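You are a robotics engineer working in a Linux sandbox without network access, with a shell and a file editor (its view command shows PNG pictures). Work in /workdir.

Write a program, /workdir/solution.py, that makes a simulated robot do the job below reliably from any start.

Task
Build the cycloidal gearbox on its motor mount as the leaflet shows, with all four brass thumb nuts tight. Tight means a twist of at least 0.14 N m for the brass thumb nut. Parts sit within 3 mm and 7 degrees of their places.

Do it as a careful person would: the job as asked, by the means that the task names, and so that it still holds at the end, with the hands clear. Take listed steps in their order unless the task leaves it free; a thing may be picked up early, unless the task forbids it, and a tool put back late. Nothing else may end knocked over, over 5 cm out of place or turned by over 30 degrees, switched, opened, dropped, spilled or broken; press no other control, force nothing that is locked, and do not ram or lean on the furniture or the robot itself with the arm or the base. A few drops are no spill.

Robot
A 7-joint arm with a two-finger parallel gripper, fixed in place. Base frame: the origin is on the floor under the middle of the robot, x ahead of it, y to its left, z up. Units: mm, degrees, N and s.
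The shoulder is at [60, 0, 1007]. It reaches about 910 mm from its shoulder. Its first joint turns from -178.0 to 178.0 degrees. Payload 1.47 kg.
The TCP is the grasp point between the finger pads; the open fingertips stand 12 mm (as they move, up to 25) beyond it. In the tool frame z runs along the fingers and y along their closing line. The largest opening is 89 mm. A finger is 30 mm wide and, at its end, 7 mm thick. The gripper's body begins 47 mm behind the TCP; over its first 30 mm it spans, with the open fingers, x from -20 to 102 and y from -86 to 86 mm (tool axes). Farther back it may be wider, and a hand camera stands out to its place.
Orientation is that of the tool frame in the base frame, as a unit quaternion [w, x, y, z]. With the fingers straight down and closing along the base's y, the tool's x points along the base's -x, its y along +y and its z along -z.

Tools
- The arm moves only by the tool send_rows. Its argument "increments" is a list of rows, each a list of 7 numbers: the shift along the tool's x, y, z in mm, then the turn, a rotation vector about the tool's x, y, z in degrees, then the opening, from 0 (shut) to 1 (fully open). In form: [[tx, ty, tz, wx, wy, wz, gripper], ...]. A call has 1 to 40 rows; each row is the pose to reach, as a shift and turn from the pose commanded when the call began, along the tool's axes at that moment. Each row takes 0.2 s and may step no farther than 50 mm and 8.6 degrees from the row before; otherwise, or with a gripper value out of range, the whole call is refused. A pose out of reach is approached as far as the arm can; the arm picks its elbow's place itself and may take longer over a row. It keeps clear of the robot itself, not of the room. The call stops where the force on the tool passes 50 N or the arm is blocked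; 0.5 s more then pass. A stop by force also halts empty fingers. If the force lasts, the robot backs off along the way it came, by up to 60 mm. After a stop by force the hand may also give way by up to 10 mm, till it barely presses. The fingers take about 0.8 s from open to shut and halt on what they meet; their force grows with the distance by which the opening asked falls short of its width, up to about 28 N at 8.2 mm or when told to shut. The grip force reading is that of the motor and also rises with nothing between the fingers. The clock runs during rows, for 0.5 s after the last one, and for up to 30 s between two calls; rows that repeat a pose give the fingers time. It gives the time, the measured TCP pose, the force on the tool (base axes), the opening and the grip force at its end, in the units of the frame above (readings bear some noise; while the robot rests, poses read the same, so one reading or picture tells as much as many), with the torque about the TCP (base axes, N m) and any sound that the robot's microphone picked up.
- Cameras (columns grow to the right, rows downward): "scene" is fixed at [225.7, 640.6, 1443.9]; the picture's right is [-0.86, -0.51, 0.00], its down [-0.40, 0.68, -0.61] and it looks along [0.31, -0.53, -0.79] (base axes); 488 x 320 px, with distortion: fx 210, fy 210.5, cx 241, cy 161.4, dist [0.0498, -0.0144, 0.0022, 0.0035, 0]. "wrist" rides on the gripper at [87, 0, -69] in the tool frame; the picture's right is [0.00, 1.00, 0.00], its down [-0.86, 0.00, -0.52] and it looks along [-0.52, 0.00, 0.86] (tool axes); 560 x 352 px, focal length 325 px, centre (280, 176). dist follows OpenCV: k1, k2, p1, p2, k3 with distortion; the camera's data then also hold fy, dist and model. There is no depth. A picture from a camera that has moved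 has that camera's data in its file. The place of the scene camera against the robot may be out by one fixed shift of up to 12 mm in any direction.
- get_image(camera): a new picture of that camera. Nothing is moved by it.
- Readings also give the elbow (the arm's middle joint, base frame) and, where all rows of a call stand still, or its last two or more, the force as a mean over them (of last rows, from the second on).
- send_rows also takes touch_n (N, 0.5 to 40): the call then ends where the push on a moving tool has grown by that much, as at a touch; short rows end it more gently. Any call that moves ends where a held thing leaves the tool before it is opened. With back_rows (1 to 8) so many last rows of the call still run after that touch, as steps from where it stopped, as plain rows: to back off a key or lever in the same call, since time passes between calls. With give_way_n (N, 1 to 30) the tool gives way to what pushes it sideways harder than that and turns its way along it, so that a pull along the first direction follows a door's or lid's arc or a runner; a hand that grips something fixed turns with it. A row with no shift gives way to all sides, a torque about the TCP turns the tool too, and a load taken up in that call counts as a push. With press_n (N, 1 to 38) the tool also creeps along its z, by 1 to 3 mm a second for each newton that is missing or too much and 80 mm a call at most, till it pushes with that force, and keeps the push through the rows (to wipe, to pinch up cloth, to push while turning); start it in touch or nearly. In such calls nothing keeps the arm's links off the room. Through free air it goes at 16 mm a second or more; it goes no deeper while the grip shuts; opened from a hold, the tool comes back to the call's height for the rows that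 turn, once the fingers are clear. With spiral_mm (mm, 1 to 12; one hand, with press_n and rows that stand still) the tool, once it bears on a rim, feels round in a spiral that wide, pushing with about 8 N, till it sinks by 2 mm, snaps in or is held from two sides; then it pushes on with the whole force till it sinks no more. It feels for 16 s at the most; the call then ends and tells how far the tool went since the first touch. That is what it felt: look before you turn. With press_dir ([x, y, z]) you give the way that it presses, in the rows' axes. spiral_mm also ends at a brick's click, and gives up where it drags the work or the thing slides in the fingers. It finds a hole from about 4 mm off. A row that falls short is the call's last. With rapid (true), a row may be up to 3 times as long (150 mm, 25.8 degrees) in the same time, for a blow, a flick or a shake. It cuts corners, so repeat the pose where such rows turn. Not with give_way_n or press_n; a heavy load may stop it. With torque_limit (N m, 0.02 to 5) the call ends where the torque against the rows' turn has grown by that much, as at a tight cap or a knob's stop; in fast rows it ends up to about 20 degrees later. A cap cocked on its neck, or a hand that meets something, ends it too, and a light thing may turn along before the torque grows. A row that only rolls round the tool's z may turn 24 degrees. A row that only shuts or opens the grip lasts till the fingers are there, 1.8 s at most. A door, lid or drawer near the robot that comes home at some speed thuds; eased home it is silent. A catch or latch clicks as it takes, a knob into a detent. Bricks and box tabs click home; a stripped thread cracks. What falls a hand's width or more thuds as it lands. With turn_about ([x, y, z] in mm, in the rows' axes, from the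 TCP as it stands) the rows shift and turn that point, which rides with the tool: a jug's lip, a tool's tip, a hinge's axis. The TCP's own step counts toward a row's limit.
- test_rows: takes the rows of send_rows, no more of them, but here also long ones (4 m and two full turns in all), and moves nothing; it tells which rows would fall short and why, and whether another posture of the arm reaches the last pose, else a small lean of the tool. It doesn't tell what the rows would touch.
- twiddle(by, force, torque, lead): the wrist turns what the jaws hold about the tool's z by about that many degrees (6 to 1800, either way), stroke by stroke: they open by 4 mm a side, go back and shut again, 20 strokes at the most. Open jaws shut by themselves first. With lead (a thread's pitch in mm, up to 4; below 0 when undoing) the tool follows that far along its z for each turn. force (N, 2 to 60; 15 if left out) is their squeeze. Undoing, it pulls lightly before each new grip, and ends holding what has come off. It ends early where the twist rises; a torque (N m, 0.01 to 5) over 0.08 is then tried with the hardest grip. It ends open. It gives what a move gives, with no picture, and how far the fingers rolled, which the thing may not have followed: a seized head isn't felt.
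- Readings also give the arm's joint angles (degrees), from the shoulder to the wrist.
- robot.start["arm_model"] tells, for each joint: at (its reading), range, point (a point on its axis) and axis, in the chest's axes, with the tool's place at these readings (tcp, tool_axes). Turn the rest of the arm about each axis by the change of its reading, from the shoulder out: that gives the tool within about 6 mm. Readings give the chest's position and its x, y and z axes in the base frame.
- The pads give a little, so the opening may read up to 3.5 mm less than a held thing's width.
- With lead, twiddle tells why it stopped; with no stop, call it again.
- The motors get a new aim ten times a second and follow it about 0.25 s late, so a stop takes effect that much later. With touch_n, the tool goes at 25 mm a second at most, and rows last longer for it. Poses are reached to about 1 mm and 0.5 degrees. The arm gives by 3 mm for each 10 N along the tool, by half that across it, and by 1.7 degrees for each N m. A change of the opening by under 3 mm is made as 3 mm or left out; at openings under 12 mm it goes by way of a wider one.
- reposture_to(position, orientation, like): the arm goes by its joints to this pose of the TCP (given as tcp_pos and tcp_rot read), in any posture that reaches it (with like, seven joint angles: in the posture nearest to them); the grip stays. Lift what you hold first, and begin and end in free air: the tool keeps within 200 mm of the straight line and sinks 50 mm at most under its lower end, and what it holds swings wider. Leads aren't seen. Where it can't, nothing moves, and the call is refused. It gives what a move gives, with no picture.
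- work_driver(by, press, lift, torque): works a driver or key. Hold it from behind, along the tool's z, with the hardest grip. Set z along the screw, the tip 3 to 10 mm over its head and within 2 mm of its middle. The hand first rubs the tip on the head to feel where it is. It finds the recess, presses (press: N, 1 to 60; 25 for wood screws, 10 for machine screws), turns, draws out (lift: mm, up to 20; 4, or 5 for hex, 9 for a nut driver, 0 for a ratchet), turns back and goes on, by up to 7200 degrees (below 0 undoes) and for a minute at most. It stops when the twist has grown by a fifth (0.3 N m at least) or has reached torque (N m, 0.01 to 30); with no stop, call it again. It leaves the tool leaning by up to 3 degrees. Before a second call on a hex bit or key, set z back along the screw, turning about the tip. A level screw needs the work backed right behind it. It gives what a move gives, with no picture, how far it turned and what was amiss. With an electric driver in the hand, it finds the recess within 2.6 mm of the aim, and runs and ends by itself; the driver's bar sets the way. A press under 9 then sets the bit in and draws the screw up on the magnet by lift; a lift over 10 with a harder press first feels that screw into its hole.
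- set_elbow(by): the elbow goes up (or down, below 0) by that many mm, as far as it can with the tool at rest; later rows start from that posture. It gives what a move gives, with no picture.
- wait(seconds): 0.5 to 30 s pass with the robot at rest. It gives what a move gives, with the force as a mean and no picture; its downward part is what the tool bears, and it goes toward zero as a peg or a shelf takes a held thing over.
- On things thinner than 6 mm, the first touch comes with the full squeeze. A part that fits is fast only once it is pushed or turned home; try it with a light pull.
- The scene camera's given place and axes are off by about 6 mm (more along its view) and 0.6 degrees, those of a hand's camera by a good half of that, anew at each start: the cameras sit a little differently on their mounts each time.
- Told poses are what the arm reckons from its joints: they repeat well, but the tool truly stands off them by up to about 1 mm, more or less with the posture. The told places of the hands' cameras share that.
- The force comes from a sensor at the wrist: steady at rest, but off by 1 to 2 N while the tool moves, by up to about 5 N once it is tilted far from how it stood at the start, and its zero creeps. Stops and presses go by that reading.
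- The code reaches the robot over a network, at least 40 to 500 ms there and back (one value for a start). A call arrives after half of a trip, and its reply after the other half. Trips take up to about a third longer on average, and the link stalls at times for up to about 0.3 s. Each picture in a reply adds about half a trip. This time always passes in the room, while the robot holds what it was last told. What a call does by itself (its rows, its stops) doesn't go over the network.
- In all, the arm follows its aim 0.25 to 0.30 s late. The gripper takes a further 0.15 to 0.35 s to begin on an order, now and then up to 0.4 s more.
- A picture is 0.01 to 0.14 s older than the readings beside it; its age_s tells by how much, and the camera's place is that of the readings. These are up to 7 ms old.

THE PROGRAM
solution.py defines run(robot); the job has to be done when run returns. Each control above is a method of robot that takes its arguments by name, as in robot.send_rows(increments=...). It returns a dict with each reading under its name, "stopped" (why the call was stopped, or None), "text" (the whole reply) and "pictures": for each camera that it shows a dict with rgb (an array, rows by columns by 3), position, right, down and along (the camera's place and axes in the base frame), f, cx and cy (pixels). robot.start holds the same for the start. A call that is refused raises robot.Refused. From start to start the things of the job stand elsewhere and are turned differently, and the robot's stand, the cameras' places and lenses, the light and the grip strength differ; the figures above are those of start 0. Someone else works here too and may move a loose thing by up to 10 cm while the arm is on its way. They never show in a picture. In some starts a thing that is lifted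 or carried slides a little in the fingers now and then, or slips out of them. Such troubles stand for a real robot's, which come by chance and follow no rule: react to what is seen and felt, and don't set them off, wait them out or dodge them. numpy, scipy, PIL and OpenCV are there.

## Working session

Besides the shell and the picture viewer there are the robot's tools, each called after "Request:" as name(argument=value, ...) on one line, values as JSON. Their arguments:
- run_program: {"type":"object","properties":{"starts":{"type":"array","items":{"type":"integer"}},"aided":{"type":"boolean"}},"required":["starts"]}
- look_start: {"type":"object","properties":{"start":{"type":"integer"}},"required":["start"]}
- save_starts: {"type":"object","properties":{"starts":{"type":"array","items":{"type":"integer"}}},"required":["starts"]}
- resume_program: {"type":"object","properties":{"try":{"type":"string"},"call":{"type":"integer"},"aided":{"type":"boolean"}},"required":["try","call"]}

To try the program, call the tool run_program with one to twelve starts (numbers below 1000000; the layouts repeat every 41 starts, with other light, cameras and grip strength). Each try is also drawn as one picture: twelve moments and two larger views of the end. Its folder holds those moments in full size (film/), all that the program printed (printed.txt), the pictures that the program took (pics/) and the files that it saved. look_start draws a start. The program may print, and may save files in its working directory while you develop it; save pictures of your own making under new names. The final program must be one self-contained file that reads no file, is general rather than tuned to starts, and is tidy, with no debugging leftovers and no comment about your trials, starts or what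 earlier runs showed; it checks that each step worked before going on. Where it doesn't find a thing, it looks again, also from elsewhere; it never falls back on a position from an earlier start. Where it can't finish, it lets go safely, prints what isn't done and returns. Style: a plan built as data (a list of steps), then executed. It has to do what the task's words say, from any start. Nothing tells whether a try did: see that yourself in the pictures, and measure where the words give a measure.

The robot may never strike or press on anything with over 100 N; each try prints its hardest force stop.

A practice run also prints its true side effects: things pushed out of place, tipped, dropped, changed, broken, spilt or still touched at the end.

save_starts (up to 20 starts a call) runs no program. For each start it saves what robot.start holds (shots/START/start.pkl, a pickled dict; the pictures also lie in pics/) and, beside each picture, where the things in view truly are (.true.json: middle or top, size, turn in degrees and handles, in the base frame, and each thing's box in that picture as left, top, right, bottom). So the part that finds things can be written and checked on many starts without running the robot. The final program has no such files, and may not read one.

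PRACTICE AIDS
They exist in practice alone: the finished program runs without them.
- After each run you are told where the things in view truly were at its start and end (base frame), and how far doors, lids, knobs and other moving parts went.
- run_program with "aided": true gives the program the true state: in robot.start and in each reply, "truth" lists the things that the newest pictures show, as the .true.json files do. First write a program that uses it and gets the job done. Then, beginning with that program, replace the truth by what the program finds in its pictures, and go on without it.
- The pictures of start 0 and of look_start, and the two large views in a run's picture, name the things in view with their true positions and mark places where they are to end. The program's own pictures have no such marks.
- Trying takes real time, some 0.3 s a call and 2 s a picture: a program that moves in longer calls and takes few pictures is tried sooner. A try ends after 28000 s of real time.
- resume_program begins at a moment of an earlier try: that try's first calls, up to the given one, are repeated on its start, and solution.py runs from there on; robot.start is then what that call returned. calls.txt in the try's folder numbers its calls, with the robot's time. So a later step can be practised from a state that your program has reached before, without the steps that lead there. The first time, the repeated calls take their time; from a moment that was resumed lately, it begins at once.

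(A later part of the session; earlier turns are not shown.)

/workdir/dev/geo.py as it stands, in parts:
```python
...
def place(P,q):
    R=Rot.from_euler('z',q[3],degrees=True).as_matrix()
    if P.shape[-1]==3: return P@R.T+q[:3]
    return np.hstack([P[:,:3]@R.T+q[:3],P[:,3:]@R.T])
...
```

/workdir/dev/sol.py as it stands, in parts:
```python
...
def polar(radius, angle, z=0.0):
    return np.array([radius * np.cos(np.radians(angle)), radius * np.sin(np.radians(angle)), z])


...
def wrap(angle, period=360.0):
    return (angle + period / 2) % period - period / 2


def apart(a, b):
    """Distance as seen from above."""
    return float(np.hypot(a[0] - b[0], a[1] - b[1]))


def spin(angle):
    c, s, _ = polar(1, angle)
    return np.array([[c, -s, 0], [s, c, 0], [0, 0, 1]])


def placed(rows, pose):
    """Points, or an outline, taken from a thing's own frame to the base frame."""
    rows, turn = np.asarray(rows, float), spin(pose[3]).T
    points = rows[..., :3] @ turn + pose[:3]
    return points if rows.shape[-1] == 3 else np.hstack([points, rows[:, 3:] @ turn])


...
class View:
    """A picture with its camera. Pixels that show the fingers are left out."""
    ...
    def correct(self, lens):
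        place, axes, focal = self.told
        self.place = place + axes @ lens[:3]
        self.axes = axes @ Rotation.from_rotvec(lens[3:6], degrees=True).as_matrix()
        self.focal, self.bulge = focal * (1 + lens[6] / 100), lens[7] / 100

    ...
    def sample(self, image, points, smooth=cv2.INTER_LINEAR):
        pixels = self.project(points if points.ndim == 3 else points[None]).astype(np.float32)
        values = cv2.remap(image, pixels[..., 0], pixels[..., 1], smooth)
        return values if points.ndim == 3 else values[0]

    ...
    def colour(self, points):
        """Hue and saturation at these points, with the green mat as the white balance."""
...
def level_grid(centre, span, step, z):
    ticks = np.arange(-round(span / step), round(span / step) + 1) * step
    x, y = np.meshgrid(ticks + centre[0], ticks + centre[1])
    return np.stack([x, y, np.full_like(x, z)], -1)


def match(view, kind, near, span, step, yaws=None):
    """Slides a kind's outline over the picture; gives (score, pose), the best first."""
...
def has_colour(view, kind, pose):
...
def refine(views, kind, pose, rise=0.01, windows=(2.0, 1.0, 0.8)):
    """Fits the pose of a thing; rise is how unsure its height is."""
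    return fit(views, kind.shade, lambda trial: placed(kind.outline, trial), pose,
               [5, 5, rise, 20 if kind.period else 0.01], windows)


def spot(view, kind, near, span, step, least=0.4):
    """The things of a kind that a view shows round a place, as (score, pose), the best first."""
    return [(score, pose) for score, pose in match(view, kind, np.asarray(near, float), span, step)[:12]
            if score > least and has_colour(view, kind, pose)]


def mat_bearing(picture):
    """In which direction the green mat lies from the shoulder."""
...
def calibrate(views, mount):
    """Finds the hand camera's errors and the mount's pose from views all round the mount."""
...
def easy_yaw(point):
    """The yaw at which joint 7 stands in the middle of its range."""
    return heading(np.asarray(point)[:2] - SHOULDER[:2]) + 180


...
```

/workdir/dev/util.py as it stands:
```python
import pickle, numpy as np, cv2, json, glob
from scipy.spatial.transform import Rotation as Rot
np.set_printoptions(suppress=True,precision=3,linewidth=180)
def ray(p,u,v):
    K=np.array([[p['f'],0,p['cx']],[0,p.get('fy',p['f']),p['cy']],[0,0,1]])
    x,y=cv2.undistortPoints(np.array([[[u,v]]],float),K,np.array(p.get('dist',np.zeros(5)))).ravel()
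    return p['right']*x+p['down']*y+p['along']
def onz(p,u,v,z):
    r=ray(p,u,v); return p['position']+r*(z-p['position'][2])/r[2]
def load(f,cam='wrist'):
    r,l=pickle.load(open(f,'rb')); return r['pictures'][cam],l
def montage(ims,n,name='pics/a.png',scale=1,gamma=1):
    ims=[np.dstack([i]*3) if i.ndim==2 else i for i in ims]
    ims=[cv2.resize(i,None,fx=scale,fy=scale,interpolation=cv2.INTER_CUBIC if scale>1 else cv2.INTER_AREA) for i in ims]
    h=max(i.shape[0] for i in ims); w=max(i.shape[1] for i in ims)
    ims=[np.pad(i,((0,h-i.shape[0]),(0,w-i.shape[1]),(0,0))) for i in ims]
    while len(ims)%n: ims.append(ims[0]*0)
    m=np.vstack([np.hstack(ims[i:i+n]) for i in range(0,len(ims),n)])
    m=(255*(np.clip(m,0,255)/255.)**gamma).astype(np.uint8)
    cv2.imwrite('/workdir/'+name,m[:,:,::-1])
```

Request:
run_program(starts=[0,2,5,7,10,12,13,16,22,30,33,39], aided=true)

```text
start 0: the program ran to its end; ended at 65 s after 32 calls; force stops 0; side effects: none; picture: runs/008_start0/film.png
truly, at the start (base frame, mm): bronze bush middle [783.0, 298.0, 744.0], turned 36.0 degrees; orange lobed disc middle [367.0, 331.0, 744.0], turned 175.0 degrees; blue cam middle [509.0, 276.0, 744.0], turned 24.0 degrees; bronze bush middle [590.0, 286.0, 744.0], turned 125.0 degrees; teal lobed disc middle [655.0, 340.0, 744.0], turned 115.0 degrees; steel ring pin middle [364.0, 610.0, 768.0], turned -47.0 degrees; steel ring pin middle [384.0, 588.0, 768.0], turned -47.0 degrees; steel ring pin middle [404.0, 566.0, 768.0], turned -47.0 degrees; steel ring pin middle [425.0, 544.0, 768.0], turned -47.0 degrees; steel ring pin middle [387.0, 632.0, 768.0], turned -47.0 degrees; steel ring pin middle [408.0, 610.0, 768.0], turned -47.0 degrees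; steel ring pin middle [428.0, 588.0, 768.0], turned -47.0 degrees; steel ring pin middle [448.0, 566.0, 768.0], turned -47.0 degrees; dark output flange middle [450.0, 238.0, 766.0], turned -44.0 degrees; square gearbox cover middle [341.0, 488.0, 752.0], turned -34.0 degrees; brass thumb nut middle [478.0, 677.0, 747.0], turned -33.0 degrees
truly, at the end (base frame, mm): red cam middle [458.0, 152.0, 744.0], turned -142.0 degrees; bronze bush middle [783.0, 298.0, 744.0], turned 36.0 degrees; orange lobed disc middle [367.0, 331.0, 744.0], turned 175.0 degrees; blue cam middle [509.0, 276.0, 744.0], turned 24.0 degrees; bronze bush middle [590.0, 286.0, 744.0], turned 125.0 degrees; teal lobed disc middle [655.0, 340.0, 744.0], turned 115.0 degrees; dark output flange middle [450.0, 238.0, 766.0], turned -44.0 degrees; square gearbox cover middle [341.0, 488.0, 752.0], turned -34.0 degrees; brass thumb nut middle [478.0, 677.0, 747.0], turned -33.0 degrees; brass thumb nut middle [295.0, 577.0, 747.0], turned 29.0 degrees; brass thumb nut middle [497.0, 493.0, 747.0], turned -179.0 degrees; brass thumb nut middle [200.0, 455.0, 747.0], turned 47.0 degrees; black relay middle [870.0, 99.0, 757.0], turned 47.0 degrees; blue processor module middle [847.0, 20.0, 749.0], turned 43.0 degrees
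[ 1.83 -0.03 -6.49  0.24  0.    0.03  0.5   0.03] [521.24 379.41 739.62  45.03] 0.88 []
real s 33 cpu 1

start 2: the program ran to its end; ended at 55 s after 32 calls; force stops 0; side effects: none; picture: runs/008_start2/film.png
truly, at the start (base frame, mm): red cam middle [559.0, -426.0, 744.0], turned -95.0 degrees; bronze bush middle [720.0, -157.0, 744.0], turned 71.0 degrees; orange lobed disc middle [713.0, -339.0, 744.0], turned 167.0 degrees; blue cam middle [479.0, -277.0, 744.0], turned -172.0 degrees; bronze bush middle [540.0, -167.0, 744.0], turned 44.0 degrees; teal lobed disc middle [582.0, -295.0, 744.0], turned 59.0 degrees; steel ring pin middle [724.0, 21.0, 768.0], turned -102.0 degrees; steel ring pin middle [718.0, -9.0, 768.0], turned -102.0 degrees; steel ring pin middle [712.0, -38.0, 768.0], turned -102.0 degrees; steel ring pin middle [706.0, -68.0, 768.0], turned -102.0 degrees; steel ring pin middle [756.0, 14.0, 768.0], turned -102.0 degrees; steel ring pin middle [750.0, -15.0, 768.0], turned -102.0 degrees; steel ring pin middle [744.0, -45.0, 768.0], turned -102.0 degrees; steel ring pin middle [737.0, -74.0, 768.0], turned -102.0 degrees; dark output flange middle [726.0, -226.0, 766.0], turned 100.0 degrees; square gearbox cover middle [516.0, 150.0, 752.0], turned 112.0 degrees
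truly, at the end (base frame, mm): red cam middle [559.0, -426.0, 744.0], turned -95.0 degrees; bronze bush middle [720.0, -157.0, 744.0], turned 71.0 degrees; orange lobed disc middle [713.0, -339.0, 744.0], turned 167.0 degrees; blue cam middle [479.0, -277.0, 744.0], turned -172.0 degrees; bronze bush middle [540.0, -167.0, 744.0], turned 44.0 degrees; teal lobed disc middle [582.0, -295.0, 744.0], turned 59.0 degrees; steel ring pin middle [724.0, 21.0, 768.0], turned -102.0 degrees; steel ring pin middle [718.0, -9.0, 768.0], turned -102.0 degrees; steel ring pin middle [712.0, -38.0, 768.0], turned -102.0 degrees; steel ring pin middle [706.0, -68.0, 768.0], turned -102.0 degrees; steel ring pin middle [756.0, 14.0, 768.0], turned -102.0 degrees; steel ring pin middle [750.0, -15.0, 768.0], turned -102.0 degrees; steel ring pin middle [744.0, -45.0, 768.0], turned -102.0 degrees; steel ring pin middle [737.0, -74.0, 768.0], turned -102.0 degrees; dark output flange middle [726.0, -226.0, 766.0], turned 100.0 degrees; square gearbox cover middle [516.0, 150.0, 752.0], turned 112.0 degrees
[ 0.52 -0.57 -4.1   0.13 -0.1  -0.19  0.12  0.23] [636.64 -99.29 739.77   0.14] 0.9 []
real s 37 cpu 1

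start 5: the program ran to its end; ended at 54 s after 32 calls; force stops 0; side effects: none; picture: runs/008_start5/film.png
truly, at the start (base frame, mm): red cam middle [579.0, 436.0, 744.0], turned -163.0 degrees; bronze bush middle [696.0, 311.0, 744.0], turned -67.0 degrees; orange lobed disc middle [569.0, 331.0, 744.0], turned -112.0 degrees; blue cam middle [714.0, 431.0, 744.0], turned 108.0 degrees; bronze bush middle [715.0, 494.0, 744.0], turned -6.0 degrees; teal lobed disc middle [776.0, 335.0, 744.0], turned 62.0 degrees; steel ring pin middle [250.0, 632.0, 768.0], turned -34.0 degrees; steel ring pin middle [275.0, 615.0, 768.0], turned -34.0 degrees; steel ring pin middle [300.0, 598.0, 768.0], turned -34.0 degrees; steel ring pin middle [324.0, 581.0, 768.0], turned -34.0 degrees; steel ring pin middle [268.0, 658.0, 768.0], turned -34.0 degrees; steel ring pin middle [293.0, 641.0, 768.0], turned -34.0 degrees; steel ring pin middle [318.0, 624.0, 768.0], turned -34.0 degrees; steel ring pin middle [342.0, 607.0, 768.0], turned -34.0 degrees; dark output flange middle [522.0, 608.0, 766.0], turned -73.0 degrees; square gearbox cover middle [328.0, 428.0, 752.0], turned -74.0 degrees
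truly, at the end (base frame, mm): red cam middle [579.0, 436.0, 744.0], turned -163.0 degrees; bronze bush middle [696.0, 311.0, 744.0], turned -67.0 degrees; orange lobed disc middle [569.0, 331.0, 744.0], turned -112.0 degrees; blue cam middle [714.0, 431.0, 744.0], turned 108.0 degrees; bronze bush middle [715.0, 494.0, 744.0], turned -6.0 degrees; teal lobed disc middle [776.0, 335.0, 744.0], turned 62.0 degrees; steel ring pin middle [250.0, 632.0, 768.0], turned -34.0 degrees; steel ring pin middle [275.0, 615.0, 768.0], turned -34.0 degrees; steel ring pin middle [300.0, 598.0, 768.0], turned -34.0 degrees; steel ring pin middle [324.0, 581.0, 768.0], turned -34.0 degrees; steel ring pin middle [268.0, 658.0, 768.0], turned -34.0 degrees; steel ring pin middle [293.0, 641.0, 768.0], turned -34.0 degrees; steel ring pin middle [318.0, 624.0, 768.0], turned -34.0 degrees; steel ring pin middle [342.0, 607.0, 768.0], turned -34.0 degrees; dark output flange middle [522.0, 608.0, 766.0], turned -73.0 degrees; square gearbox cover middle [328.0, 428.0, 752.0], turned -74.0 degrees
[-0.36  0.75  4.96  0.03 -0.15 -0.1  -0.11 -0.09] [486.97 485.88 740.25  44.94] 0.91 []
real s 30 cpu 1

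start 7: the program ran to its end; ended at 55 s after 31 calls; force stops 0; side effects: none; picture: runs/008_start7/film.png
truly, at the start (base frame, mm): red cam middle [819.0, 162.0, 744.0], turned -68.0 degrees; bronze bush middle [764.0, 322.0, 744.0], turned -34.0 degrees; orange lobed disc middle [684.0, 297.0, 744.0], turned 122.0 degrees; blue cam middle [851.0, 284.0, 744.0], turned 1.0 degrees; bronze bush middle [590.0, 202.0, 744.0], turned 91.0 degrees; teal lobed disc middle [626.0, 128.0, 744.0], turned 18.0 degrees; square gearbox cover middle [460.0, 319.0, 752.0], turned 102.0 degrees; brass thumb nut middle [354.0, 521.0, 747.0], turned -111.0 degrees; brass thumb nut middle [288.0, 505.0, 747.0], turned -153.0 degrees; brass thumb nut middle [380.0, 392.0, 747.0], turned -171.0 degrees; brass thumb nut middle [654.0, 452.0, 747.0], turned 96.0 degrees
truly, at the end (base frame, mm): red cam middle [819.0, 162.0, 744.0], turned -68.0 degrees; bronze bush middle [764.0, 322.0, 744.0], turned -34.0 degrees; orange lobed disc middle [684.0, 297.0, 744.0], turned 122.0 degrees; blue cam middle [851.0, 284.0, 744.0], turned 1.0 degrees; bronze bush middle [590.0, 202.0, 744.0], turned 91.0 degrees; teal lobed disc middle [626.0, 128.0, 744.0], turned 18.0 degrees; steel ring pin middle [491.0, 450.0, 768.0], turned -60.0 degrees; dark output flange middle [682.0, 510.0, 766.0], turned -128.0 degrees; square gearbox cover middle [460.0, 319.0, 752.0], turned 102.0 degrees; brass thumb nut middle [354.0, 521.0, 747.0], turned -111.0 degrees; brass thumb nut middle [288.0, 505.0, 747.0], turned -153.0 degrees; brass thumb nut middle [380.0, 392.0, 747.0], turned -171.0 degrees; brass thumb nut middle [654.0, 452.0, 747.0], turned 96.0 degrees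; black relay middle [940.0, 99.0, 757.0], turned 47.0 degrees; blue processor module middle [918.0, 20.0, 749.0], turned 43.0 degrees
[ 0.82 -1.77 -4.57 -0.03 -0.32 -0.    0.3   0.05] [592.39 379.04 739.56  45.06] 0.87 []
real s 34 cpu 1

start 10: the program ran to its end; ended at 51 s after 31 calls; force stops 0; side effects: none; picture: runs/008_start10/film.png
truly, at the start (base frame, mm): red cam middle [837.0, 255.0, 744.0], turned -7.0 degrees; bronze bush middle [658.0, 269.0, 744.0], turned 48.0 degrees; orange lobed disc middle [427.0, 202.0, 744.0], turned -81.0 degrees; blue cam middle [551.0, 455.0, 744.0], turned 19.0 degrees; bronze bush middle [536.0, 225.0, 744.0], turned -123.0 degrees; teal lobed disc middle [624.0, 71.0, 744.0], turned -91.0 degrees; steel ring pin middle [387.0, 563.0, 768.0], turned -46.0 degrees; steel ring pin middle [408.0, 541.0, 768.0], turned -46.0 degrees; steel ring pin middle [429.0, 520.0, 768.0], turned -46.0 degrees; steel ring pin middle [450.0, 498.0, 768.0], turned -46.0 degrees; steel ring pin middle [410.0, 585.0, 768.0], turned -46.0 degrees; steel ring pin middle [431.0, 564.0, 768.0], turned -46.0 degrees; steel ring pin middle [452.0, 542.0, 768.0], turned -46.0 degrees; steel ring pin middle [473.0, 521.0, 768.0], turned -46.0 degrees; dark output flange middle [606.0, 179.0, 766.0], turned 64.0 degrees; square gearbox cover middle [380.0, 408.0, 752.0], turned -4.0 degrees
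truly, at the end (base frame, mm): red cam middle [837.0, 255.0, 744.0], turned -7.0 degrees; bronze bush middle [658.0, 269.0, 744.0], turned 48.0 degrees; orange lobed disc middle [427.0, 202.0, 744.0], turned -81.0 degrees; bronze bush middle [536.0, 225.0, 744.0], turned -123.0 degrees; teal lobed disc middle [624.0, 71.0, 744.0], turned -91.0 degrees; dark output flange middle [606.0, 179.0, 766.0], turned 64.0 degrees; square gearbox cover middle [380.0, 408.0, 752.0], turned -4.0 degrees; brass thumb nut middle [664.0, 454.0, 747.0], turned -23.0 degrees; brass thumb nut middle [717.0, 411.0, 747.0], turned -136.0 degrees; blue processor module middle [882.0, -16.0, 749.0], turned 43.0 degrees
[ 3.32 -2.47 -6.37 -0.4   0.07 -0.01  0.71 -0.38] [556.31 344.75 739.68  45.07] 0.89 []
real s 35 cpu 1

start 12: the program ran to its end; ended at 56 s after 32 calls; force stops 0; side effects: none; picture: runs/008_start12/film.png
truly, at the start (base frame, mm): red cam middle [645.0, -218.0, 744.0], turned -6.0 degrees; bronze bush middle [440.0, -419.0, 744.0], turned -48.0 degrees; orange lobed disc middle [286.0, -88.0, 744.0], turned -165.0 degrees; bronze bush middle [307.0, -410.0, 744.0], turned -154.0 degrees; teal lobed disc middle [299.0, -336.0, 744.0], turned 62.0 degrees; steel ring pin middle [556.0, 69.0, 768.0], turned -85.0 degrees; steel ring pin middle [559.0, 39.0, 768.0], turned -85.0 degrees; steel ring pin middle [561.0, 9.0, 768.0], turned -85.0 degrees; steel ring pin middle [564.0, -21.0, 768.0], turned -85.0 degrees; steel ring pin middle [588.0, 72.0, 768.0], turned -85.0 degrees; steel ring pin middle [591.0, 42.0, 768.0], turned -85.0 degrees; steel ring pin middle [593.0, 12.0, 768.0], turned -85.0 degrees; steel ring pin middle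 [596.0, -18.0, 768.0], turned -85.0 degrees; dark output flange middle [320.0, -189.0, 766.0], turned -126.0 degrees; square gearbox cover middle [403.0, 58.0, 752.0], turned -117.0 degrees; brass thumb nut middle [408.0, 179.0, 747.0], turned -87.0 degrees
truly, at the end (base frame, mm): red cam middle [645.0, -218.0, 744.0], turned -6.0 degrees; bronze bush middle [440.0, -419.0, 744.0], turned -48.0 degrees; blue cam middle [484.0, -255.0, 744.0], turned -24.0 degrees; bronze bush middle [307.0, -410.0, 744.0], turned -154.0 degrees; teal lobed disc middle [299.0, -336.0, 744.0], turned 62.0 degrees; dark output flange middle [320.0, -189.0, 766.0], turned -126.0 degrees; square gearbox cover middle [403.0, 58.0, 752.0], turned -117.0 degrees; brass thumb nut middle [585.0, -110.0, 747.0], turned -144.0 degrees; brass thumb nut middle [353.0, -92.0, 747.0], turned 46.0 degrees; black relay middle [535.0, -595.0, 757.0], turned 2.0 degrees; purple stepper driver middle [615.0, -585.0, 751.0], turned -86.0 degrees
[ 1.11  2.31  5.37 -0.12 -0.57  0.19  0.43 -0.53] [ 488.56 -150.48  739.89    0.04] 0.88 [np.float64(0.3)]
real s 34 cpu 1

start 13: the program ran to its end; ended at 53 s after 31 calls; force stops 0; side effects: none; picture: runs/008_start13/film.png
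truly, at the start (base frame, mm): red cam middle [772.0, -121.0, 744.0], turned 166.0 degrees; bronze bush middle [570.0, -96.0, 744.0], turned 70.0 degrees; orange lobed disc middle [448.0, -263.0, 744.0], turned 89.0 degrees; blue cam middle [539.0, -231.0, 744.0], turned -113.0 degrees; bronze bush middle [764.0, -387.0, 744.0], turned -35.0 degrees; teal lobed disc middle [512.0, -504.0, 744.0], turned 91.0 degrees; steel ring pin middle [620.0, 140.0, 768.0], turned -81.0 degrees; steel ring pin middle [624.0, 111.0, 768.0], turned -81.0 degrees; steel ring pin middle [629.0, 81.0, 768.0], turned -81.0 degrees; steel ring pin middle [634.0, 51.0, 768.0], turned -81.0 degrees; steel ring pin middle [652.0, 145.0, 768.0], turned -81.0 degrees; steel ring pin middle [656.0, 116.0, 768.0], turned -81.0 degrees; steel ring pin middle [661.0, 86.0, 768.0], turned -81.0 degrees; steel ring pin middle [665.0, 56.0, 768.0], turned -81.0 degrees; dark output flange middle [555.0, -397.0, 766.0], turned 152.0 degrees; square gearbox cover middle [465.0, -118.0, 752.0], turned -35.0 degrees
truly, at the end (base frame, mm): red cam middle [772.0, -121.0, 744.0], turned 166.0 degrees; bronze bush middle [570.0, -96.0, 744.0], turned 70.0 degrees; orange lobed disc middle [448.0, -263.0, 744.0], turned 89.0 degrees; blue cam middle [539.0, -231.0, 744.0], turned -113.0 degrees; bronze bush middle [764.0, -387.0, 744.0], turned -35.0 degrees; teal lobed disc middle [512.0, -504.0, 744.0], turned 91.0 degrees; steel ring pin middle [620.0, 140.0, 768.0], turned -81.0 degrees; steel ring pin middle [652.0, 145.0, 768.0], turned -81.0 degrees; steel ring pin middle [661.0, 86.0, 768.0], turned -81.0 degrees; steel ring pin middle [665.0, 56.0, 768.0], turned -81.0 degrees; dark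 output flange middle [555.0, -397.0, 766.0], turned 152.0 degrees; square gearbox cover middle [465.0, -118.0, 752.0], turned -35.0 degrees; brass thumb nut middle [755.0, -193.0, 747.0], turned -93.0 degrees; brass thumb nut middle [650.0, -42.0, 747.0], turned 91.0 degrees; brass thumb nut middle [491.0, 33.0, 747.0], turned -75.0 degrees; black relay middle [685.0, -595.0, 757.0], turned 2.0 degrees
[ 0.21  2.38 -3.2   0.01 -0.04 -0.15  0.7   0.11] [ 636.43 -150.39  739.75    0.  ] 0.87 []
real s 36 cpu 1

start 16: the program ran to its end; ended at 60 s after 32 calls; force stops 0; side effects: none; picture: runs/008_start16/film.png
truly, at the start (base frame, mm): red cam middle [603.0, -537.0, 744.0], turned -166.0 degrees; bronze bush middle [306.0, -298.0, 744.0], turned 97.0 degrees; orange lobed disc middle [589.0, -105.0, 744.0], turned -122.0 degrees; blue cam middle [652.0, -416.0, 744.0], turned 2.0 degrees; bronze bush middle [654.0, -342.0, 744.0], turned 140.0 degrees; teal lobed disc middle [347.0, -435.0, 744.0], turned 108.0 degrees; steel ring pin middle [556.0, 66.0, 768.0], turned -87.0 degrees; steel ring pin middle [559.0, 6.0, 768.0], turned -87.0 degrees; steel ring pin middle [561.0, -24.0, 768.0], turned -87.0 degrees; steel ring pin middle [588.0, 68.0, 768.0], turned -87.0 degrees; steel ring pin middle [590.0, 38.0, 768.0], turned -87.0 degrees; steel ring pin middle [591.0, 8.0, 768.0], turned -87.0 degrees; steel ring pin middle [593.0, -22.0, 768.0], turned -87.0 degrees; dark output flange middle [295.0, -153.0, 766.0], turned -111.0 degrees; square gearbox cover middle [399.0, -4.0, 752.0], turned 167.0 degrees; brass thumb nut middle [499.0, 102.0, 747.0], turned -129.0 degrees
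truly, at the end (base frame, mm): red cam middle [603.0, -537.0, 744.0], turned -166.0 degrees; bronze bush middle [306.0, -298.0, 744.0], turned 97.0 degrees; orange lobed disc middle [589.0, -105.0, 744.0], turned -122.0 degrees; blue cam middle [652.0, -416.0, 744.0], turned 2.0 degrees; bronze bush middle [654.0, -342.0, 744.0], turned 140.0 degrees; teal lobed disc middle [347.0, -435.0, 744.0], turned 108.0 degrees; steel ring pin middle [556.0, 66.0, 768.0], turned -87.0 degrees; steel ring pin middle [559.0, 6.0, 768.0], turned -87.0 degrees; steel ring pin middle [588.0, 68.0, 768.0], turned -87.0 degrees; steel ring pin middle [590.0, 38.0, 768.0], turned -87.0 degrees; steel ring pin middle [591.0, 8.0, 768.0], turned -87.0 degrees; steel ring pin middle [593.0, -22.0, 768.0], turned -87.0 degrees; dark output flange middle [295.0, -153.0, 766.0], turned -111.0 degrees; square gearbox cover middle [399.0, -4.0, 752.0], turned 167.0 degrees; brass thumb nut middle [499.0, 102.0, 747.0], turned -129.0 degrees; brass thumb nut middle [402.0, -174.0, 747.0], turned 5.0 degrees
[ 1.94  0.71  0.51  0.15 -0.42 -0.14  0.63 -0.36] [ 487.43 -199.91  739.65   -0.02] 0.87 []
real s 36 cpu 1

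start 22: the program ran to its end; ended at 63 s after 31 calls; force stops 0; side effects: none; picture: runs/008_start22/film.png
truly, at the start (base frame, mm): red cam middle [572.0, 67.0, 744.0], turned -95.0 degrees; bronze bush middle [752.0, 2.0, 744.0], turned -48.0 degrees; orange lobed disc middle [522.0, -202.0, 744.0], turned 2.0 degrees; blue cam middle [486.0, -32.0, 744.0], turned 160.0 degrees; bronze bush middle [689.0, -147.0, 744.0], turned 73.0 degrees; teal lobed disc middle [782.0, -126.0, 744.0], turned 70.0 degrees; steel ring pin middle [353.0, 0.0, 768.0], turned 3.0 degrees; steel ring pin middle [383.0, 1.0, 768.0], turned 3.0 degrees; steel ring pin middle [413.0, 3.0, 768.0], turned 3.0 degrees; steel ring pin middle [443.0, 5.0, 768.0], turned 3.0 degrees; steel ring pin middle [351.0, 32.0, 768.0], turned 3.0 degrees; steel ring pin middle [381.0, 33.0, 768.0], turned 3.0 degrees; steel ring pin middle [411.0, 35.0, 768.0], turned 3.0 degrees; steel ring pin middle [441.0, 37.0, 768.0], turned 3.0 degrees; dark output flange middle [807.0, 107.0, 766.0], turned 5.0 degrees; square gearbox cover middle [323.0, -116.0, 752.0], turned -139.0 degrees
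truly, at the end (base frame, mm): bronze bush middle [752.0, 2.0, 744.0], turned -48.0 degrees; orange lobed disc middle [522.0, -202.0, 744.0], turned 2.0 degrees; blue cam middle [486.0, -32.0, 744.0], turned 160.0 degrees; bronze bush middle [689.0, -147.0, 744.0], turned 73.0 degrees; teal lobed disc middle [782.0, -126.0, 744.0], turned 70.0 degrees; steel ring pin middle [353.0, 0.0, 768.0], turned 3.0 degrees; steel ring pin middle [383.0, 1.0, 768.0], turned 3.0 degrees; dark output flange middle [807.0, 107.0, 766.0], turned 5.0 degrees; square gearbox cover middle [323.0, -116.0, 752.0], turned -139.0 degrees; brass thumb nut middle [299.0, 51.0, 747.0], turned -5.0 degrees; brass thumb nut middle [460.0, -148.0, 747.0], turned 47.0 degrees; brass thumb nut middle [601.0, -93.0, 747.0], turned 174.0 degrees; wooden pin block middle [397.0, 18.0, 750.0], turned 3.0 degrees
[ 1.91 -1.89  0.37  0.2   0.49 -0.37 -0.02  0.1 ] [600.02 -12.83 740.33  -0.01] 0.88 []
real s 31 cpu 1

start 30: the program ran to its end; ended at 51 s after 32 calls; force stops 0; side effects: none; picture: runs/008_start30/film.png
truly, at the start (base frame, mm): red cam middle [701.0, 34.0, 744.0], turned 141.0 degrees; bronze bush middle [455.0, 188.0, 744.0], turned -14.0 degrees; orange lobed disc middle [675.0, 209.0, 744.0], turned 107.0 degrees; blue cam middle [652.0, 331.0, 744.0], turned -131.0 degrees; bronze bush middle [631.0, 50.0, 744.0], turned 146.0 degrees; teal lobed disc middle [806.0, 246.0, 744.0], turned 59.0 degrees; steel ring pin middle [457.0, 562.0, 768.0], turned -63.0 degrees; steel ring pin middle [471.0, 536.0, 768.0], turned -63.0 degrees; steel ring pin middle [485.0, 509.0, 768.0], turned -63.0 degrees; steel ring pin middle [498.0, 482.0,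 768.0], turned -63.0 degrees; steel ring pin middle [486.0, 577.0, 768.0], turned -63.0 degrees; steel ring pin middle [499.0, 550.0, 768.0], turned -63.0 degrees; steel ring pin middle [513.0, 524.0, 768.0], turned -63.0 degrees; steel ring pin middle [527.0, 497.0, 768.0], turned -63.0 degrees; dark output flange middle [721.0, 351.0, 766.0], turned 128.0 degrees; square gearbox cover middle [381.0, 340.0, 752.0], turned -33.0 degrees
truly, at the end (base frame, mm): red cam middle [701.0, 34.0, 744.0], turned 141.0 degrees; bronze bush middle [455.0, 188.0, 744.0], turned -14.0 degrees; orange lobed disc middle [675.0, 209.0, 744.0], turned 107.0 degrees; blue cam middle [652.0, 331.0, 744.0], turned -131.0 degrees; bronze bush middle [631.0, 50.0, 744.0], turned 146.0 degrees; teal lobed disc middle [806.0, 246.0, 744.0], turned 59.0 degrees; steel ring pin middle [457.0, 562.0, 768.0], turned -63.0 degrees; steel ring pin middle [471.0, 536.0, 768.0], turned -63.0 degrees; steel ring pin middle [485.0, 509.0, 768.0], turned -63.0 degrees; steel ring pin middle [498.0, 482.0, 768.0], turned -63.0 degrees; steel ring pin middle [486.0, 577.0, 768.0], turned -63.0 degrees; steel ring pin middle [499.0, 550.0, 768.0], turned -63.0 degrees; steel ring pin middle [513.0, 524.0, 768.0], turned -63.0 degrees; steel ring pin middle [527.0, 497.0, 768.0], turned -63.0 degrees; dark output flange middle [721.0, 351.0, 766.0], turned 128.0 degrees; square gearbox cover middle [381.0, 340.0, 752.0], turned -33.0 degrees
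[-0.76  1.63  3.19  0.46 -0.04  0.12  0.    0.04] [556.91 344.13 740.13  45.  ] 0.89 []
real s 28 cpu 1

start 33: the program ran to its end; ended at 53 s after 32 calls; force stops 0; side effects: none; picture: runs/008_start33/film.png
truly, at the start (base frame, mm): red cam middle [399.0, 270.0, 744.0], turned -51.0 degrees; bronze bush middle [605.0, 106.0, 744.0], turned 162.0 degrees; orange lobed disc middle [458.0, 192.0, 744.0], turned -128.0 degrees; blue cam middle [797.0, 193.0, 744.0], turned -163.0 degrees; bronze bush middle [407.0, 340.0, 744.0], turned -62.0 degrees; teal lobed disc middle [695.0, 184.0, 744.0], turned 82.0 degrees; steel ring pin middle [516.0, 569.0, 768.0], turned -69.0 degrees; steel ring pin middle [527.0, 541.0, 768.0], turned -69.0 degrees; steel ring pin middle [538.0, 513.0, 768.0], turned -69.0 degrees; steel ring pin middle [548.0, 484.0, 768.0], turned -69.0 degrees; steel ring pin middle [546.0, 580.0, 768.0], turned -69.0 degrees; steel ring pin middle [557.0, 552.0, 768.0], turned -69.0 degrees; steel ring pin middle [567.0, 524.0, 768.0], turned -69.0 degrees; steel ring pin middle [578.0, 496.0, 768.0], turned -69.0 degrees; dark output flange middle [540.0, 230.0, 766.0], turned 57.0 degrees; square gearbox cover middle [373.0, 437.0, 752.0], turned 147.0 degrees
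truly, at the end (base frame, mm): bronze bush middle [605.0, 106.0, 744.0], turned 162.0 degrees; orange lobed disc middle [458.0, 192.0, 744.0], turned -128.0 degrees; blue cam middle [797.0, 193.0, 744.0], turned -163.0 degrees; bronze bush middle [407.0, 340.0, 744.0], turned -62.0 degrees; teal lobed disc middle [695.0, 184.0, 744.0], turned 82.0 degrees; steel ring pin middle [516.0, 569.0, 768.0], turned -69.0 degrees; steel ring pin middle [527.0, 541.0, 768.0], turned -69.0 degrees; steel ring pin middle [538.0, 513.0, 768.0], turned -69.0 degrees; steel ring pin middle [548.0, 484.0, 768.0], turned -69.0 degrees; steel ring pin middle [546.0, 580.0, 768.0], turned -69.0 degrees; steel ring pin middle [557.0, 552.0, 768.0], turned -69.0 degrees; steel ring pin middle [567.0, 524.0, 768.0], turned -69.0 degrees; steel ring pin middle [578.0, 496.0, 768.0], turned -69.0 degrees; dark output flange middle [540.0, 230.0, 766.0], turned 57.0 degrees; square gearbox cover middle [373.0, 437.0, 752.0], turned 147.0 degrees; brass thumb nut middle [419.0, 566.0, 747.0], turned -171.0 degrees
[ 4.04  1.42 -1.5   0.12 -0.28 -0.25  1.26 -0.15] [521.28 380.26 739.52  44.96] 0.89 []
real s 34 cpu 1

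start 39: the program ran to its end; ended at 50 s after 31 calls; force stops 0; side effects: none; picture: runs/008_start39/film.png
truly, at the start (base frame, mm): red cam middle [313.0, 627.0, 744.0], turned 120.0 degrees; bronze bush middle [330.0, 521.0, 744.0], turned 51.0 degrees; orange lobed disc middle [439.0, 527.0, 744.0], turned 83.0 degrees; blue cam middle [371.0, 627.0, 744.0], turned 101.0 degrees; bronze bush middle [197.0, 672.0, 744.0], turned 3.0 degrees; teal lobed disc middle [134.0, 456.0, 744.0], turned -90.0 degrees; steel ring pin middle [22.0, 650.0, 768.0], turned -2.0 degrees; steel ring pin middle [52.0, 649.0, 768.0], turned -2.0 degrees; steel ring pin middle [53.0, 681.0, 768.0], turned -2.0 degrees; dark output flange middle [414.0, 427.0, 766.0], turned -106.0 degrees; square gearbox cover middle [9.0, 480.0, 752.0], turned 7.0 degrees; brass thumb nut middle [134.0, 653.0, 747.0], turned 73.0 degrees; brass thumb nut middle [133.0, 395.0, 747.0], turned 84.0 degrees; brass thumb nut middle [16.0, 769.0, 747.0], turned -142.0 degrees; brass thumb nut middle [-102.0, 691.0, 747.0], turned -102.0 degrees
truly, at the end (base frame, mm): red cam middle [313.0, 627.0, 744.0], turned 120.0 degrees; bronze bush middle [330.0, 521.0, 744.0], turned 51.0 degrees; orange lobed disc middle [439.0, 527.0, 744.0], turned 83.0 degrees; blue cam middle [371.0, 627.0, 744.0], turned 101.0 degrees; bronze bush middle [197.0, 672.0, 744.0], turned 3.0 degrees; teal lobed disc middle [134.0, 456.0, 744.0], turned -90.0 degrees; dark output flange middle [414.0, 427.0, 766.0], turned -106.0 degrees; square gearbox cover middle [9.0, 480.0, 752.0], turned 7.0 degrees; brass thumb nut middle [134.0, 653.0, 747.0], turned 73.0 degrees; brass thumb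 nut middle [133.0, 395.0, 747.0], turned 84.0 degrees; brass thumb nut middle [16.0, 769.0, 747.0], turned -142.0 degrees; brass thumb nut middle [-102.0, 691.0, 747.0], turned -102.0 degrees; black relay middle [645.0, 635.0, 757.0], turned 92.0 degrees; blue processor module middle [685.0, 563.0, 749.0], turned 88.0 degrees
[-1.91 -3.59 -3.15 -0.11  0.    0.13  1.1  -0.2 ] [201.57 587.24 739.91  -0.  ] 0.89 []
real s 35 cpu 1
```

```bash
cd /workdir; ls runs
```

```text
002_start0
004_start26
005_start26
006_start26
007_start26
008_start0
008_start10
008_start12
008_start13
008_start16
008_start2
008_start22
008_start30
008_start33
008_start39
008_start5
008_start7
```

```bash
cd /workdir && cat >> dev/util.py <<'E'
def rec(run):
    """calls of a try: list of (name, args, reply) with pictures decoded; index = call number"""
    L=pickle.load(open(f'/workdir/runs/{run}/rec.pkl','rb')); L=[x for x in L if 'refused' not in x[2]]; last=None
    for n,k,r in L:
        if 'tcp_pos' in r: last=r
        else: r['last']=last
        for p in (r.get('pictures') or {}).values(): p['rgb']=cv2.imdecode(p['rgb'],1)
    return L
def truth(L):
    th={}
    for n,k,r in L:
        for x in r.get('truth') or []: th[(x['name'],*x['centre'])]=x
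    return list(th.values())
E
cat > dev/prep.py <<'E'
from util import *
import sol as S
out={}; ims=[]
for s in [0,2,5,7,10,12,13,16,22,30,33,39]:
    L=rec(f'008_start{s}'); P=[r['pictures']['wrist'] for n,k,r in L if n=='get_image']
    vs=[S.View(p,width=88.8) for p in P]
    b=S.mat_bearing(L[0][2]['pictures']['scene'])
    m=S.refine([vs[0]],S.MOUNT,S.spot(vs[0],S.MOUNT,S.polar(550,b,740)+[60,0,0],330,2.)[0][1],.01,(4.,2.))[0]
    lens,m=S.calibrate(vs[1:9],m); e=S.easy_yaw(m); m[3]=e+90+S.wrap(m[3]-e-90,90)
    [v.correct(lens) for v in vs]
    E=np.array([S.refine([v],S.MOUNT,m,2,(1.2,1.))[0]-m for v in vs[1:9]]); print(s,abs(E).max(0))
    th=truth(L); out[s]=(P,lens,m,th)
    for x in th:
        if x['name'] in('gearbox leaflet','wooden pin block'): print('   ',x['name'],(np.array(x['centre'])-m[:3])@S.spin(m[3]),x['size'],S.wrap(x['yaw']-m[3]).round())
    for i in (1,8): ims.append(vs[i].sample(vs[i].rgb,S.placed(S.level_grid([0,0],6,.1,S.SHAFT_TOP),m),cv2.INTER_CUBIC)[::-1])
pickle.dump(out,open('dev/survey.pkl','wb'))
montage(ims,12,'pics/b.png')
montage([out[s][0][i]['rgb'] for s,i in zip(out,[0,9,10,11,12,13,11,12,0,11,10,12])],3,scale=.9)
E
python3 dev/prep.py
```

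```text
0 [0.15  0.087 0.253 0.116]
    wooden pin block [-228.939   66.142   10.381] [124.0, 64.0, 20.0] -2.0
    gearbox leaflet [ 91.507 280.206 133.381] [420.0, 193.0, 265.0] -3.0
2 [0.193 0.278 0.187 0.136]
5 [0.413 0.441 0.53  0.084]
7 [0.193 0.33  0.241 0.097]
    wooden pin block [-161.46     5.533   10.435] [124.0, 64.0, 20.0] -15.0
    gearbox leaflet [-74.866 302.423 133.435] [420.0, 193.0, 265.0] -1.0
10 [0.268 0.419 0.389 0.119]
    wooden pin block [-228.728   50.437   10.321] [124.0, 64.0, 20.0] -1.0
    gearbox leaflet [ 35.34  316.702 133.321] [420.0, 193.0, 265.0] -0.0
12 [0.423 0.356 0.532 0.114]
    wooden pin block [-175.408   87.576   10.111] [124.0, 64.0, 20.0] 5.0
    gearbox leaflet [-70.252 287.494 133.111] [420.0, 193.0, 265.0] -2.0
13 [0.149 0.219 0.27  0.077]
    gearbox leaflet [-84.379 313.573 133.248] [420.0, 193.0, 265.0] -4.0
    wooden pin block [-248.394    6.581   10.248] [124.0, 64.0, 20.0] 9.0
16 [0.381 0.214 0.39  0.11 ]
    wooden pin block [-221.946   87.484   10.35 ] [124.0, 64.0, 20.0] 3.0
    gearbox leaflet [-111.021  275.528  133.35 ] [420.0, 193.0, 265.0] -3.0
22 [0.367 0.343 0.569 0.129]
    wooden pin block [ -30.795 -203.021    9.667] [124.0, 64.0, 20.0] 93.0
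    gearbox leaflet [-298.829   11.936  132.667] [420.0, 193.0, 265.0] 91.0
30 [0.221 0.224 0.178 0.13 ]
33 [0.2   0.308 0.305 0.152]
39 [0.386 0.358 0.433 0.121]
    wooden pin block [-194.575   79.759   10.091] [124.0, 64.0, 20.0] -2.0
    gearbox leaflet [ 58.42  270.765 133.091] [420.0, 193.0, 265.0] 1.0
```

View /workdir/pics/a.png

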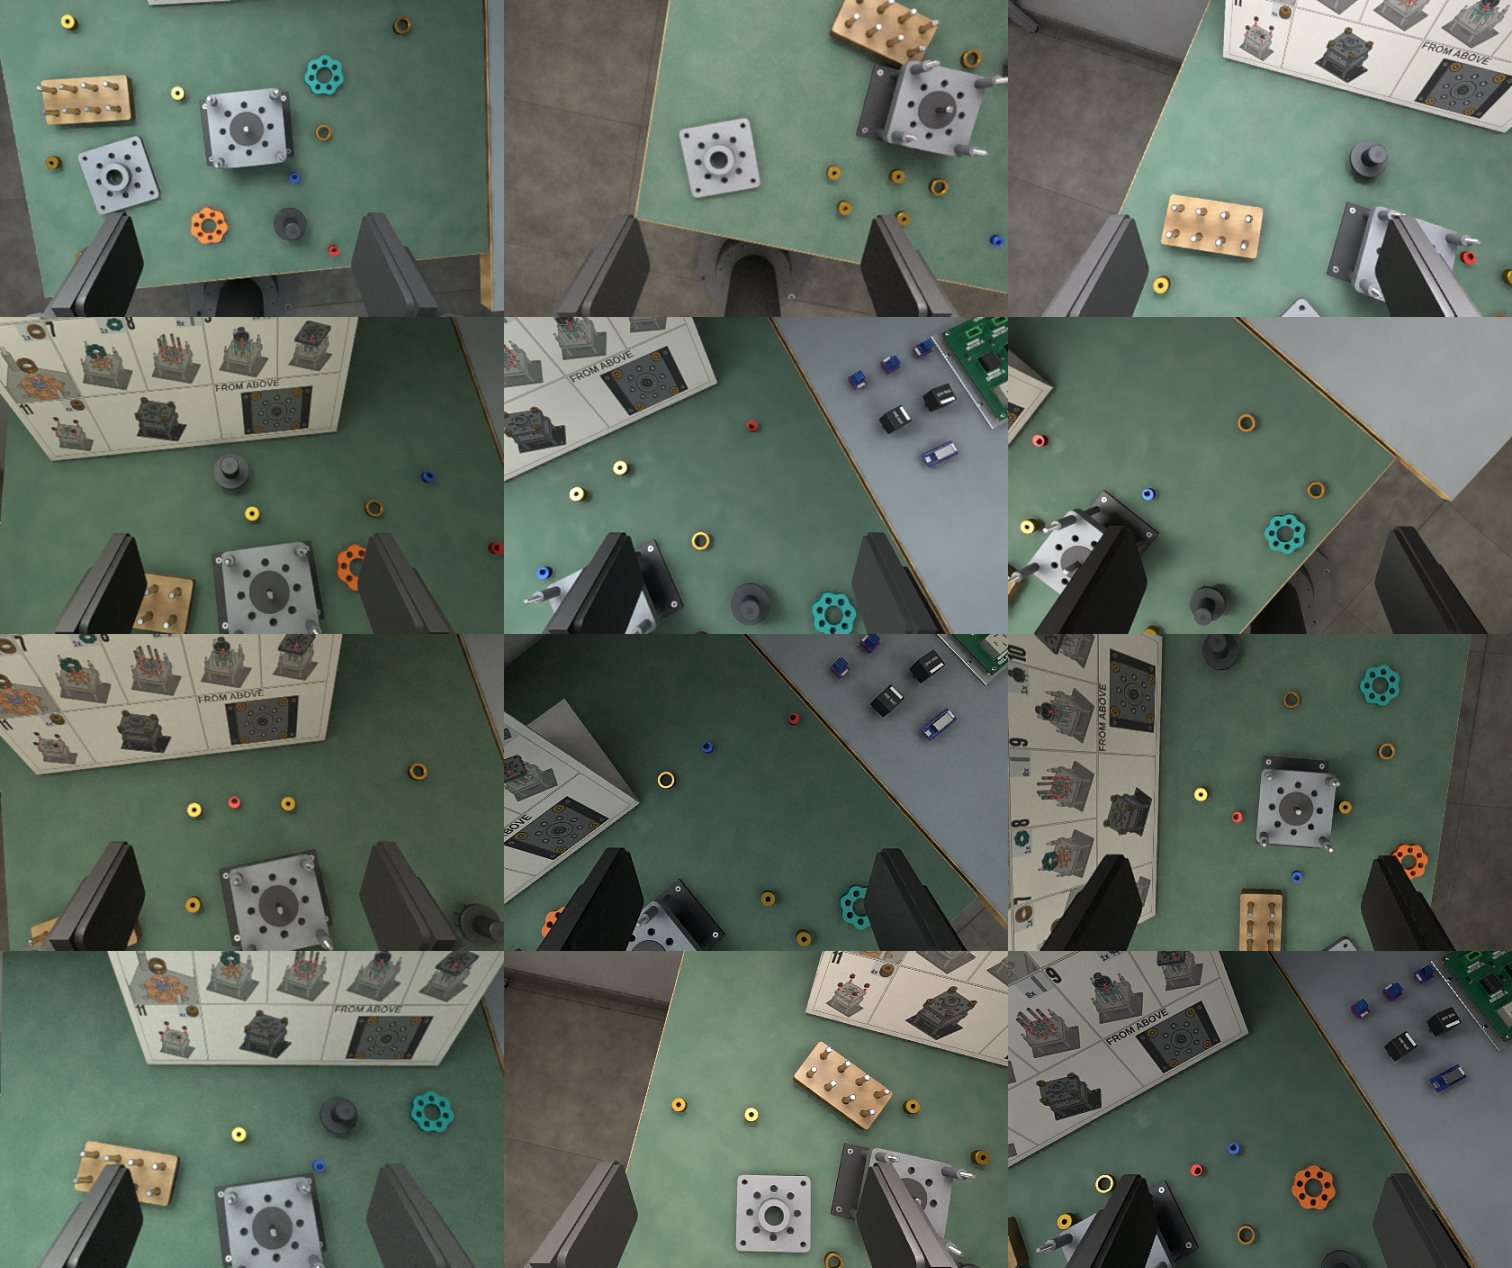

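View /workdir/pics/b.png

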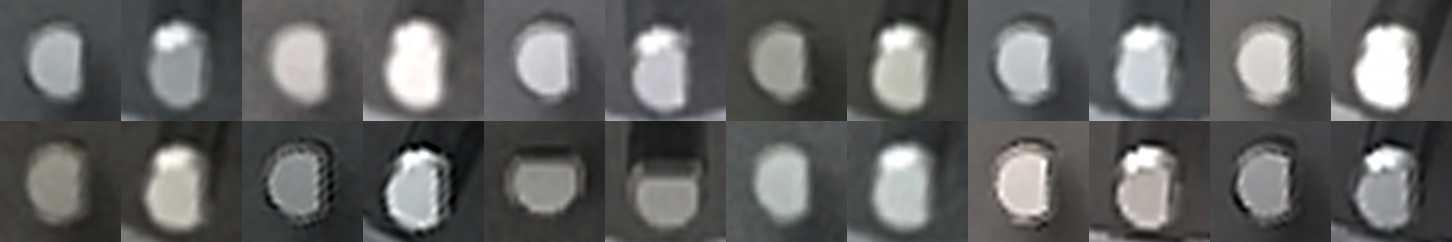

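```bash
cd /workdir && cat > dev/det.py <<'E'
from util import *
import sol as S,time
D=pickle.load(open('dev/survey.pkl','rb'))
KM={'red cam':S.RED_CAM,'blue cam':S.BLUE_CAM,'bronze bush':S.BUSH,'orange lobed disc':S.ORANGE_DISC,'teal lobed disc':S.TEAL_DISC,'dark output flange':S.FLANGE,'square gearbox cover':S.COVER,'brass thumb nut':S.NUT,'wooden pin block':S.RACK}
res={k:dict(t=[],f=[],best=[],h=[]) for k in KM}; t0=time.time()
for s,(P,lens,m,th) in D.items():
    vs=[S.View(P[i],lens,88.8) for i in (0,9,10,11,12,13)]
    for n,k in KM.items():
        T=[x['centre'] for x in th if x['name']==n]; best=[0]*len(T)
        if len(T)<{'bronze bush':2,'brass thumb nut':4}.get(n,1): continue
        for v in vs:
            c=v.place+v.axes[:,2]*(740-v.place[2])/v.axes[2,2]
            for sc,p in S.match(v,k,c,340,1.0 if k.half[0]<15 else 1.5 if k.half[0]<40 else 2.0)[:12]:
                if sc<.3: continue
                ok=S.has_colour(v,k,p); d=[S.apart(p,t) for t in T]
                rows=S.placed(k.face,p); hs=v.colour(rows[:,:3]-1.2*rows[:,3:])
                if min(d)<5:
                    res[n]['t'].append((sc,ok)); 
                    if sc>.5: res[n]['h'].append(hs)
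                    if ok: best[int(np.argmin(d))]=max(best[int(np.argmin(d))],sc)
                elif ok:
                    near=min(th,key=lambda x:S.apart(p,x['centre']))
                    res[n]['f'].append((round(float(sc),2),s,near['name'][-6:],round(S.apart(p,near['centre']))))
        res[n]['best']+=best
for n,r in res.items():
    H=np.array(r['h']); H[:,0]=(H[:,0]+40)%360-40
    print(n,'best',np.sort(r['best'])[:4],'colour ok',np.mean([o for s,o in r['t'] if s>.5]).round(2),'hue/sat',H.min(0),H.max(0),'\n    false',sorted(r['f'])[::-1][:5])
print(time.time()-t0)
E
python3 dev/det.py
```

```text
red cam best [0.779 0.795 0.796 0.811] colour ok 0.98 hue/sat [2.315 0.207] [18.253  0.709] 
    false []
blue cam best [0.764 0.819 0.826 0.828] colour ok 1.0 hue/sat [204.032   0.305] [221.495   0.691] 
    false [(0.45, 39, 'mb nut', 114), (0.45, 0, 'eaflet', 133), (0.43, 39, 'eaflet', 130), (0.42, 12, 'driver', 2), (0.37, 13, ' relay', 76)]
bronze bush best [0.834 0.834 0.837 0.845] colour ok 0.92 hue/sat [37.944  0.087] [96.55   0.616] 
    false [(0.36, 12, 'mb nut', 168)]
orange lobed disc best [0.866 0.869 0.881 0.883] colour ok 1.0 hue/sat [20.98   0.485] [28.542  0.764] 
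    false []
teal lobed disc best [0.807 0.852 0.854 0.854] colour ok 1.0 hue/sat [170.935   0.338] [175.684   0.672] 
    false []
dark output flange best [0.422 0.511 0.55  0.575] colour ok 1.0 hue/sat [143.556   0.08 ] [171.213   0.131] 
    false [(0.54, 30, ' cover', 37), (0.52, 0, 'mb nut', 68), (0.51, 5, ' cover', 34), (0.51, 0, ' cover', 37), (0.5, 33, ' cover', 36)]
square gearbox cover best [0.568 0.845 0.846 0.856] colour ok 1.0 hue/sat [166.22    0.057] [195.669   0.089] 
    false [(0.3, 33, 'ng pin', 3), (0.3, 5, 'ng pin', 5), (0.3, 2, 'ng pin', 3)]
brass thumb nut best [0.524 0.859 0.862 0.865] colour ok 0.97 hue/sat [42.506  0.153] [72.484  0.671] 
    false [(0.62, 0, 'd disc', 20), (0.6, 12, 'd disc', 22), (0.6, 12, 'd disc', 19), (0.59, 12, 'd disc', 14), (0.58, 12, 'd disc', 17)]
wooden pin block best [0.634 0.875 0.886 0.891] colour ok 1.0 hue/sat [36.405  0.044] [136.156   0.379] 
    false [(0.43, 12, 'ng pin', 16), (0.38, 10, 'd disc', 134), (0.37, 13, 'd disc', 145), (0.37, 7, 'd disc', 151), (0.33, 7, 'd disc', 193)]
249.35804152488708
```

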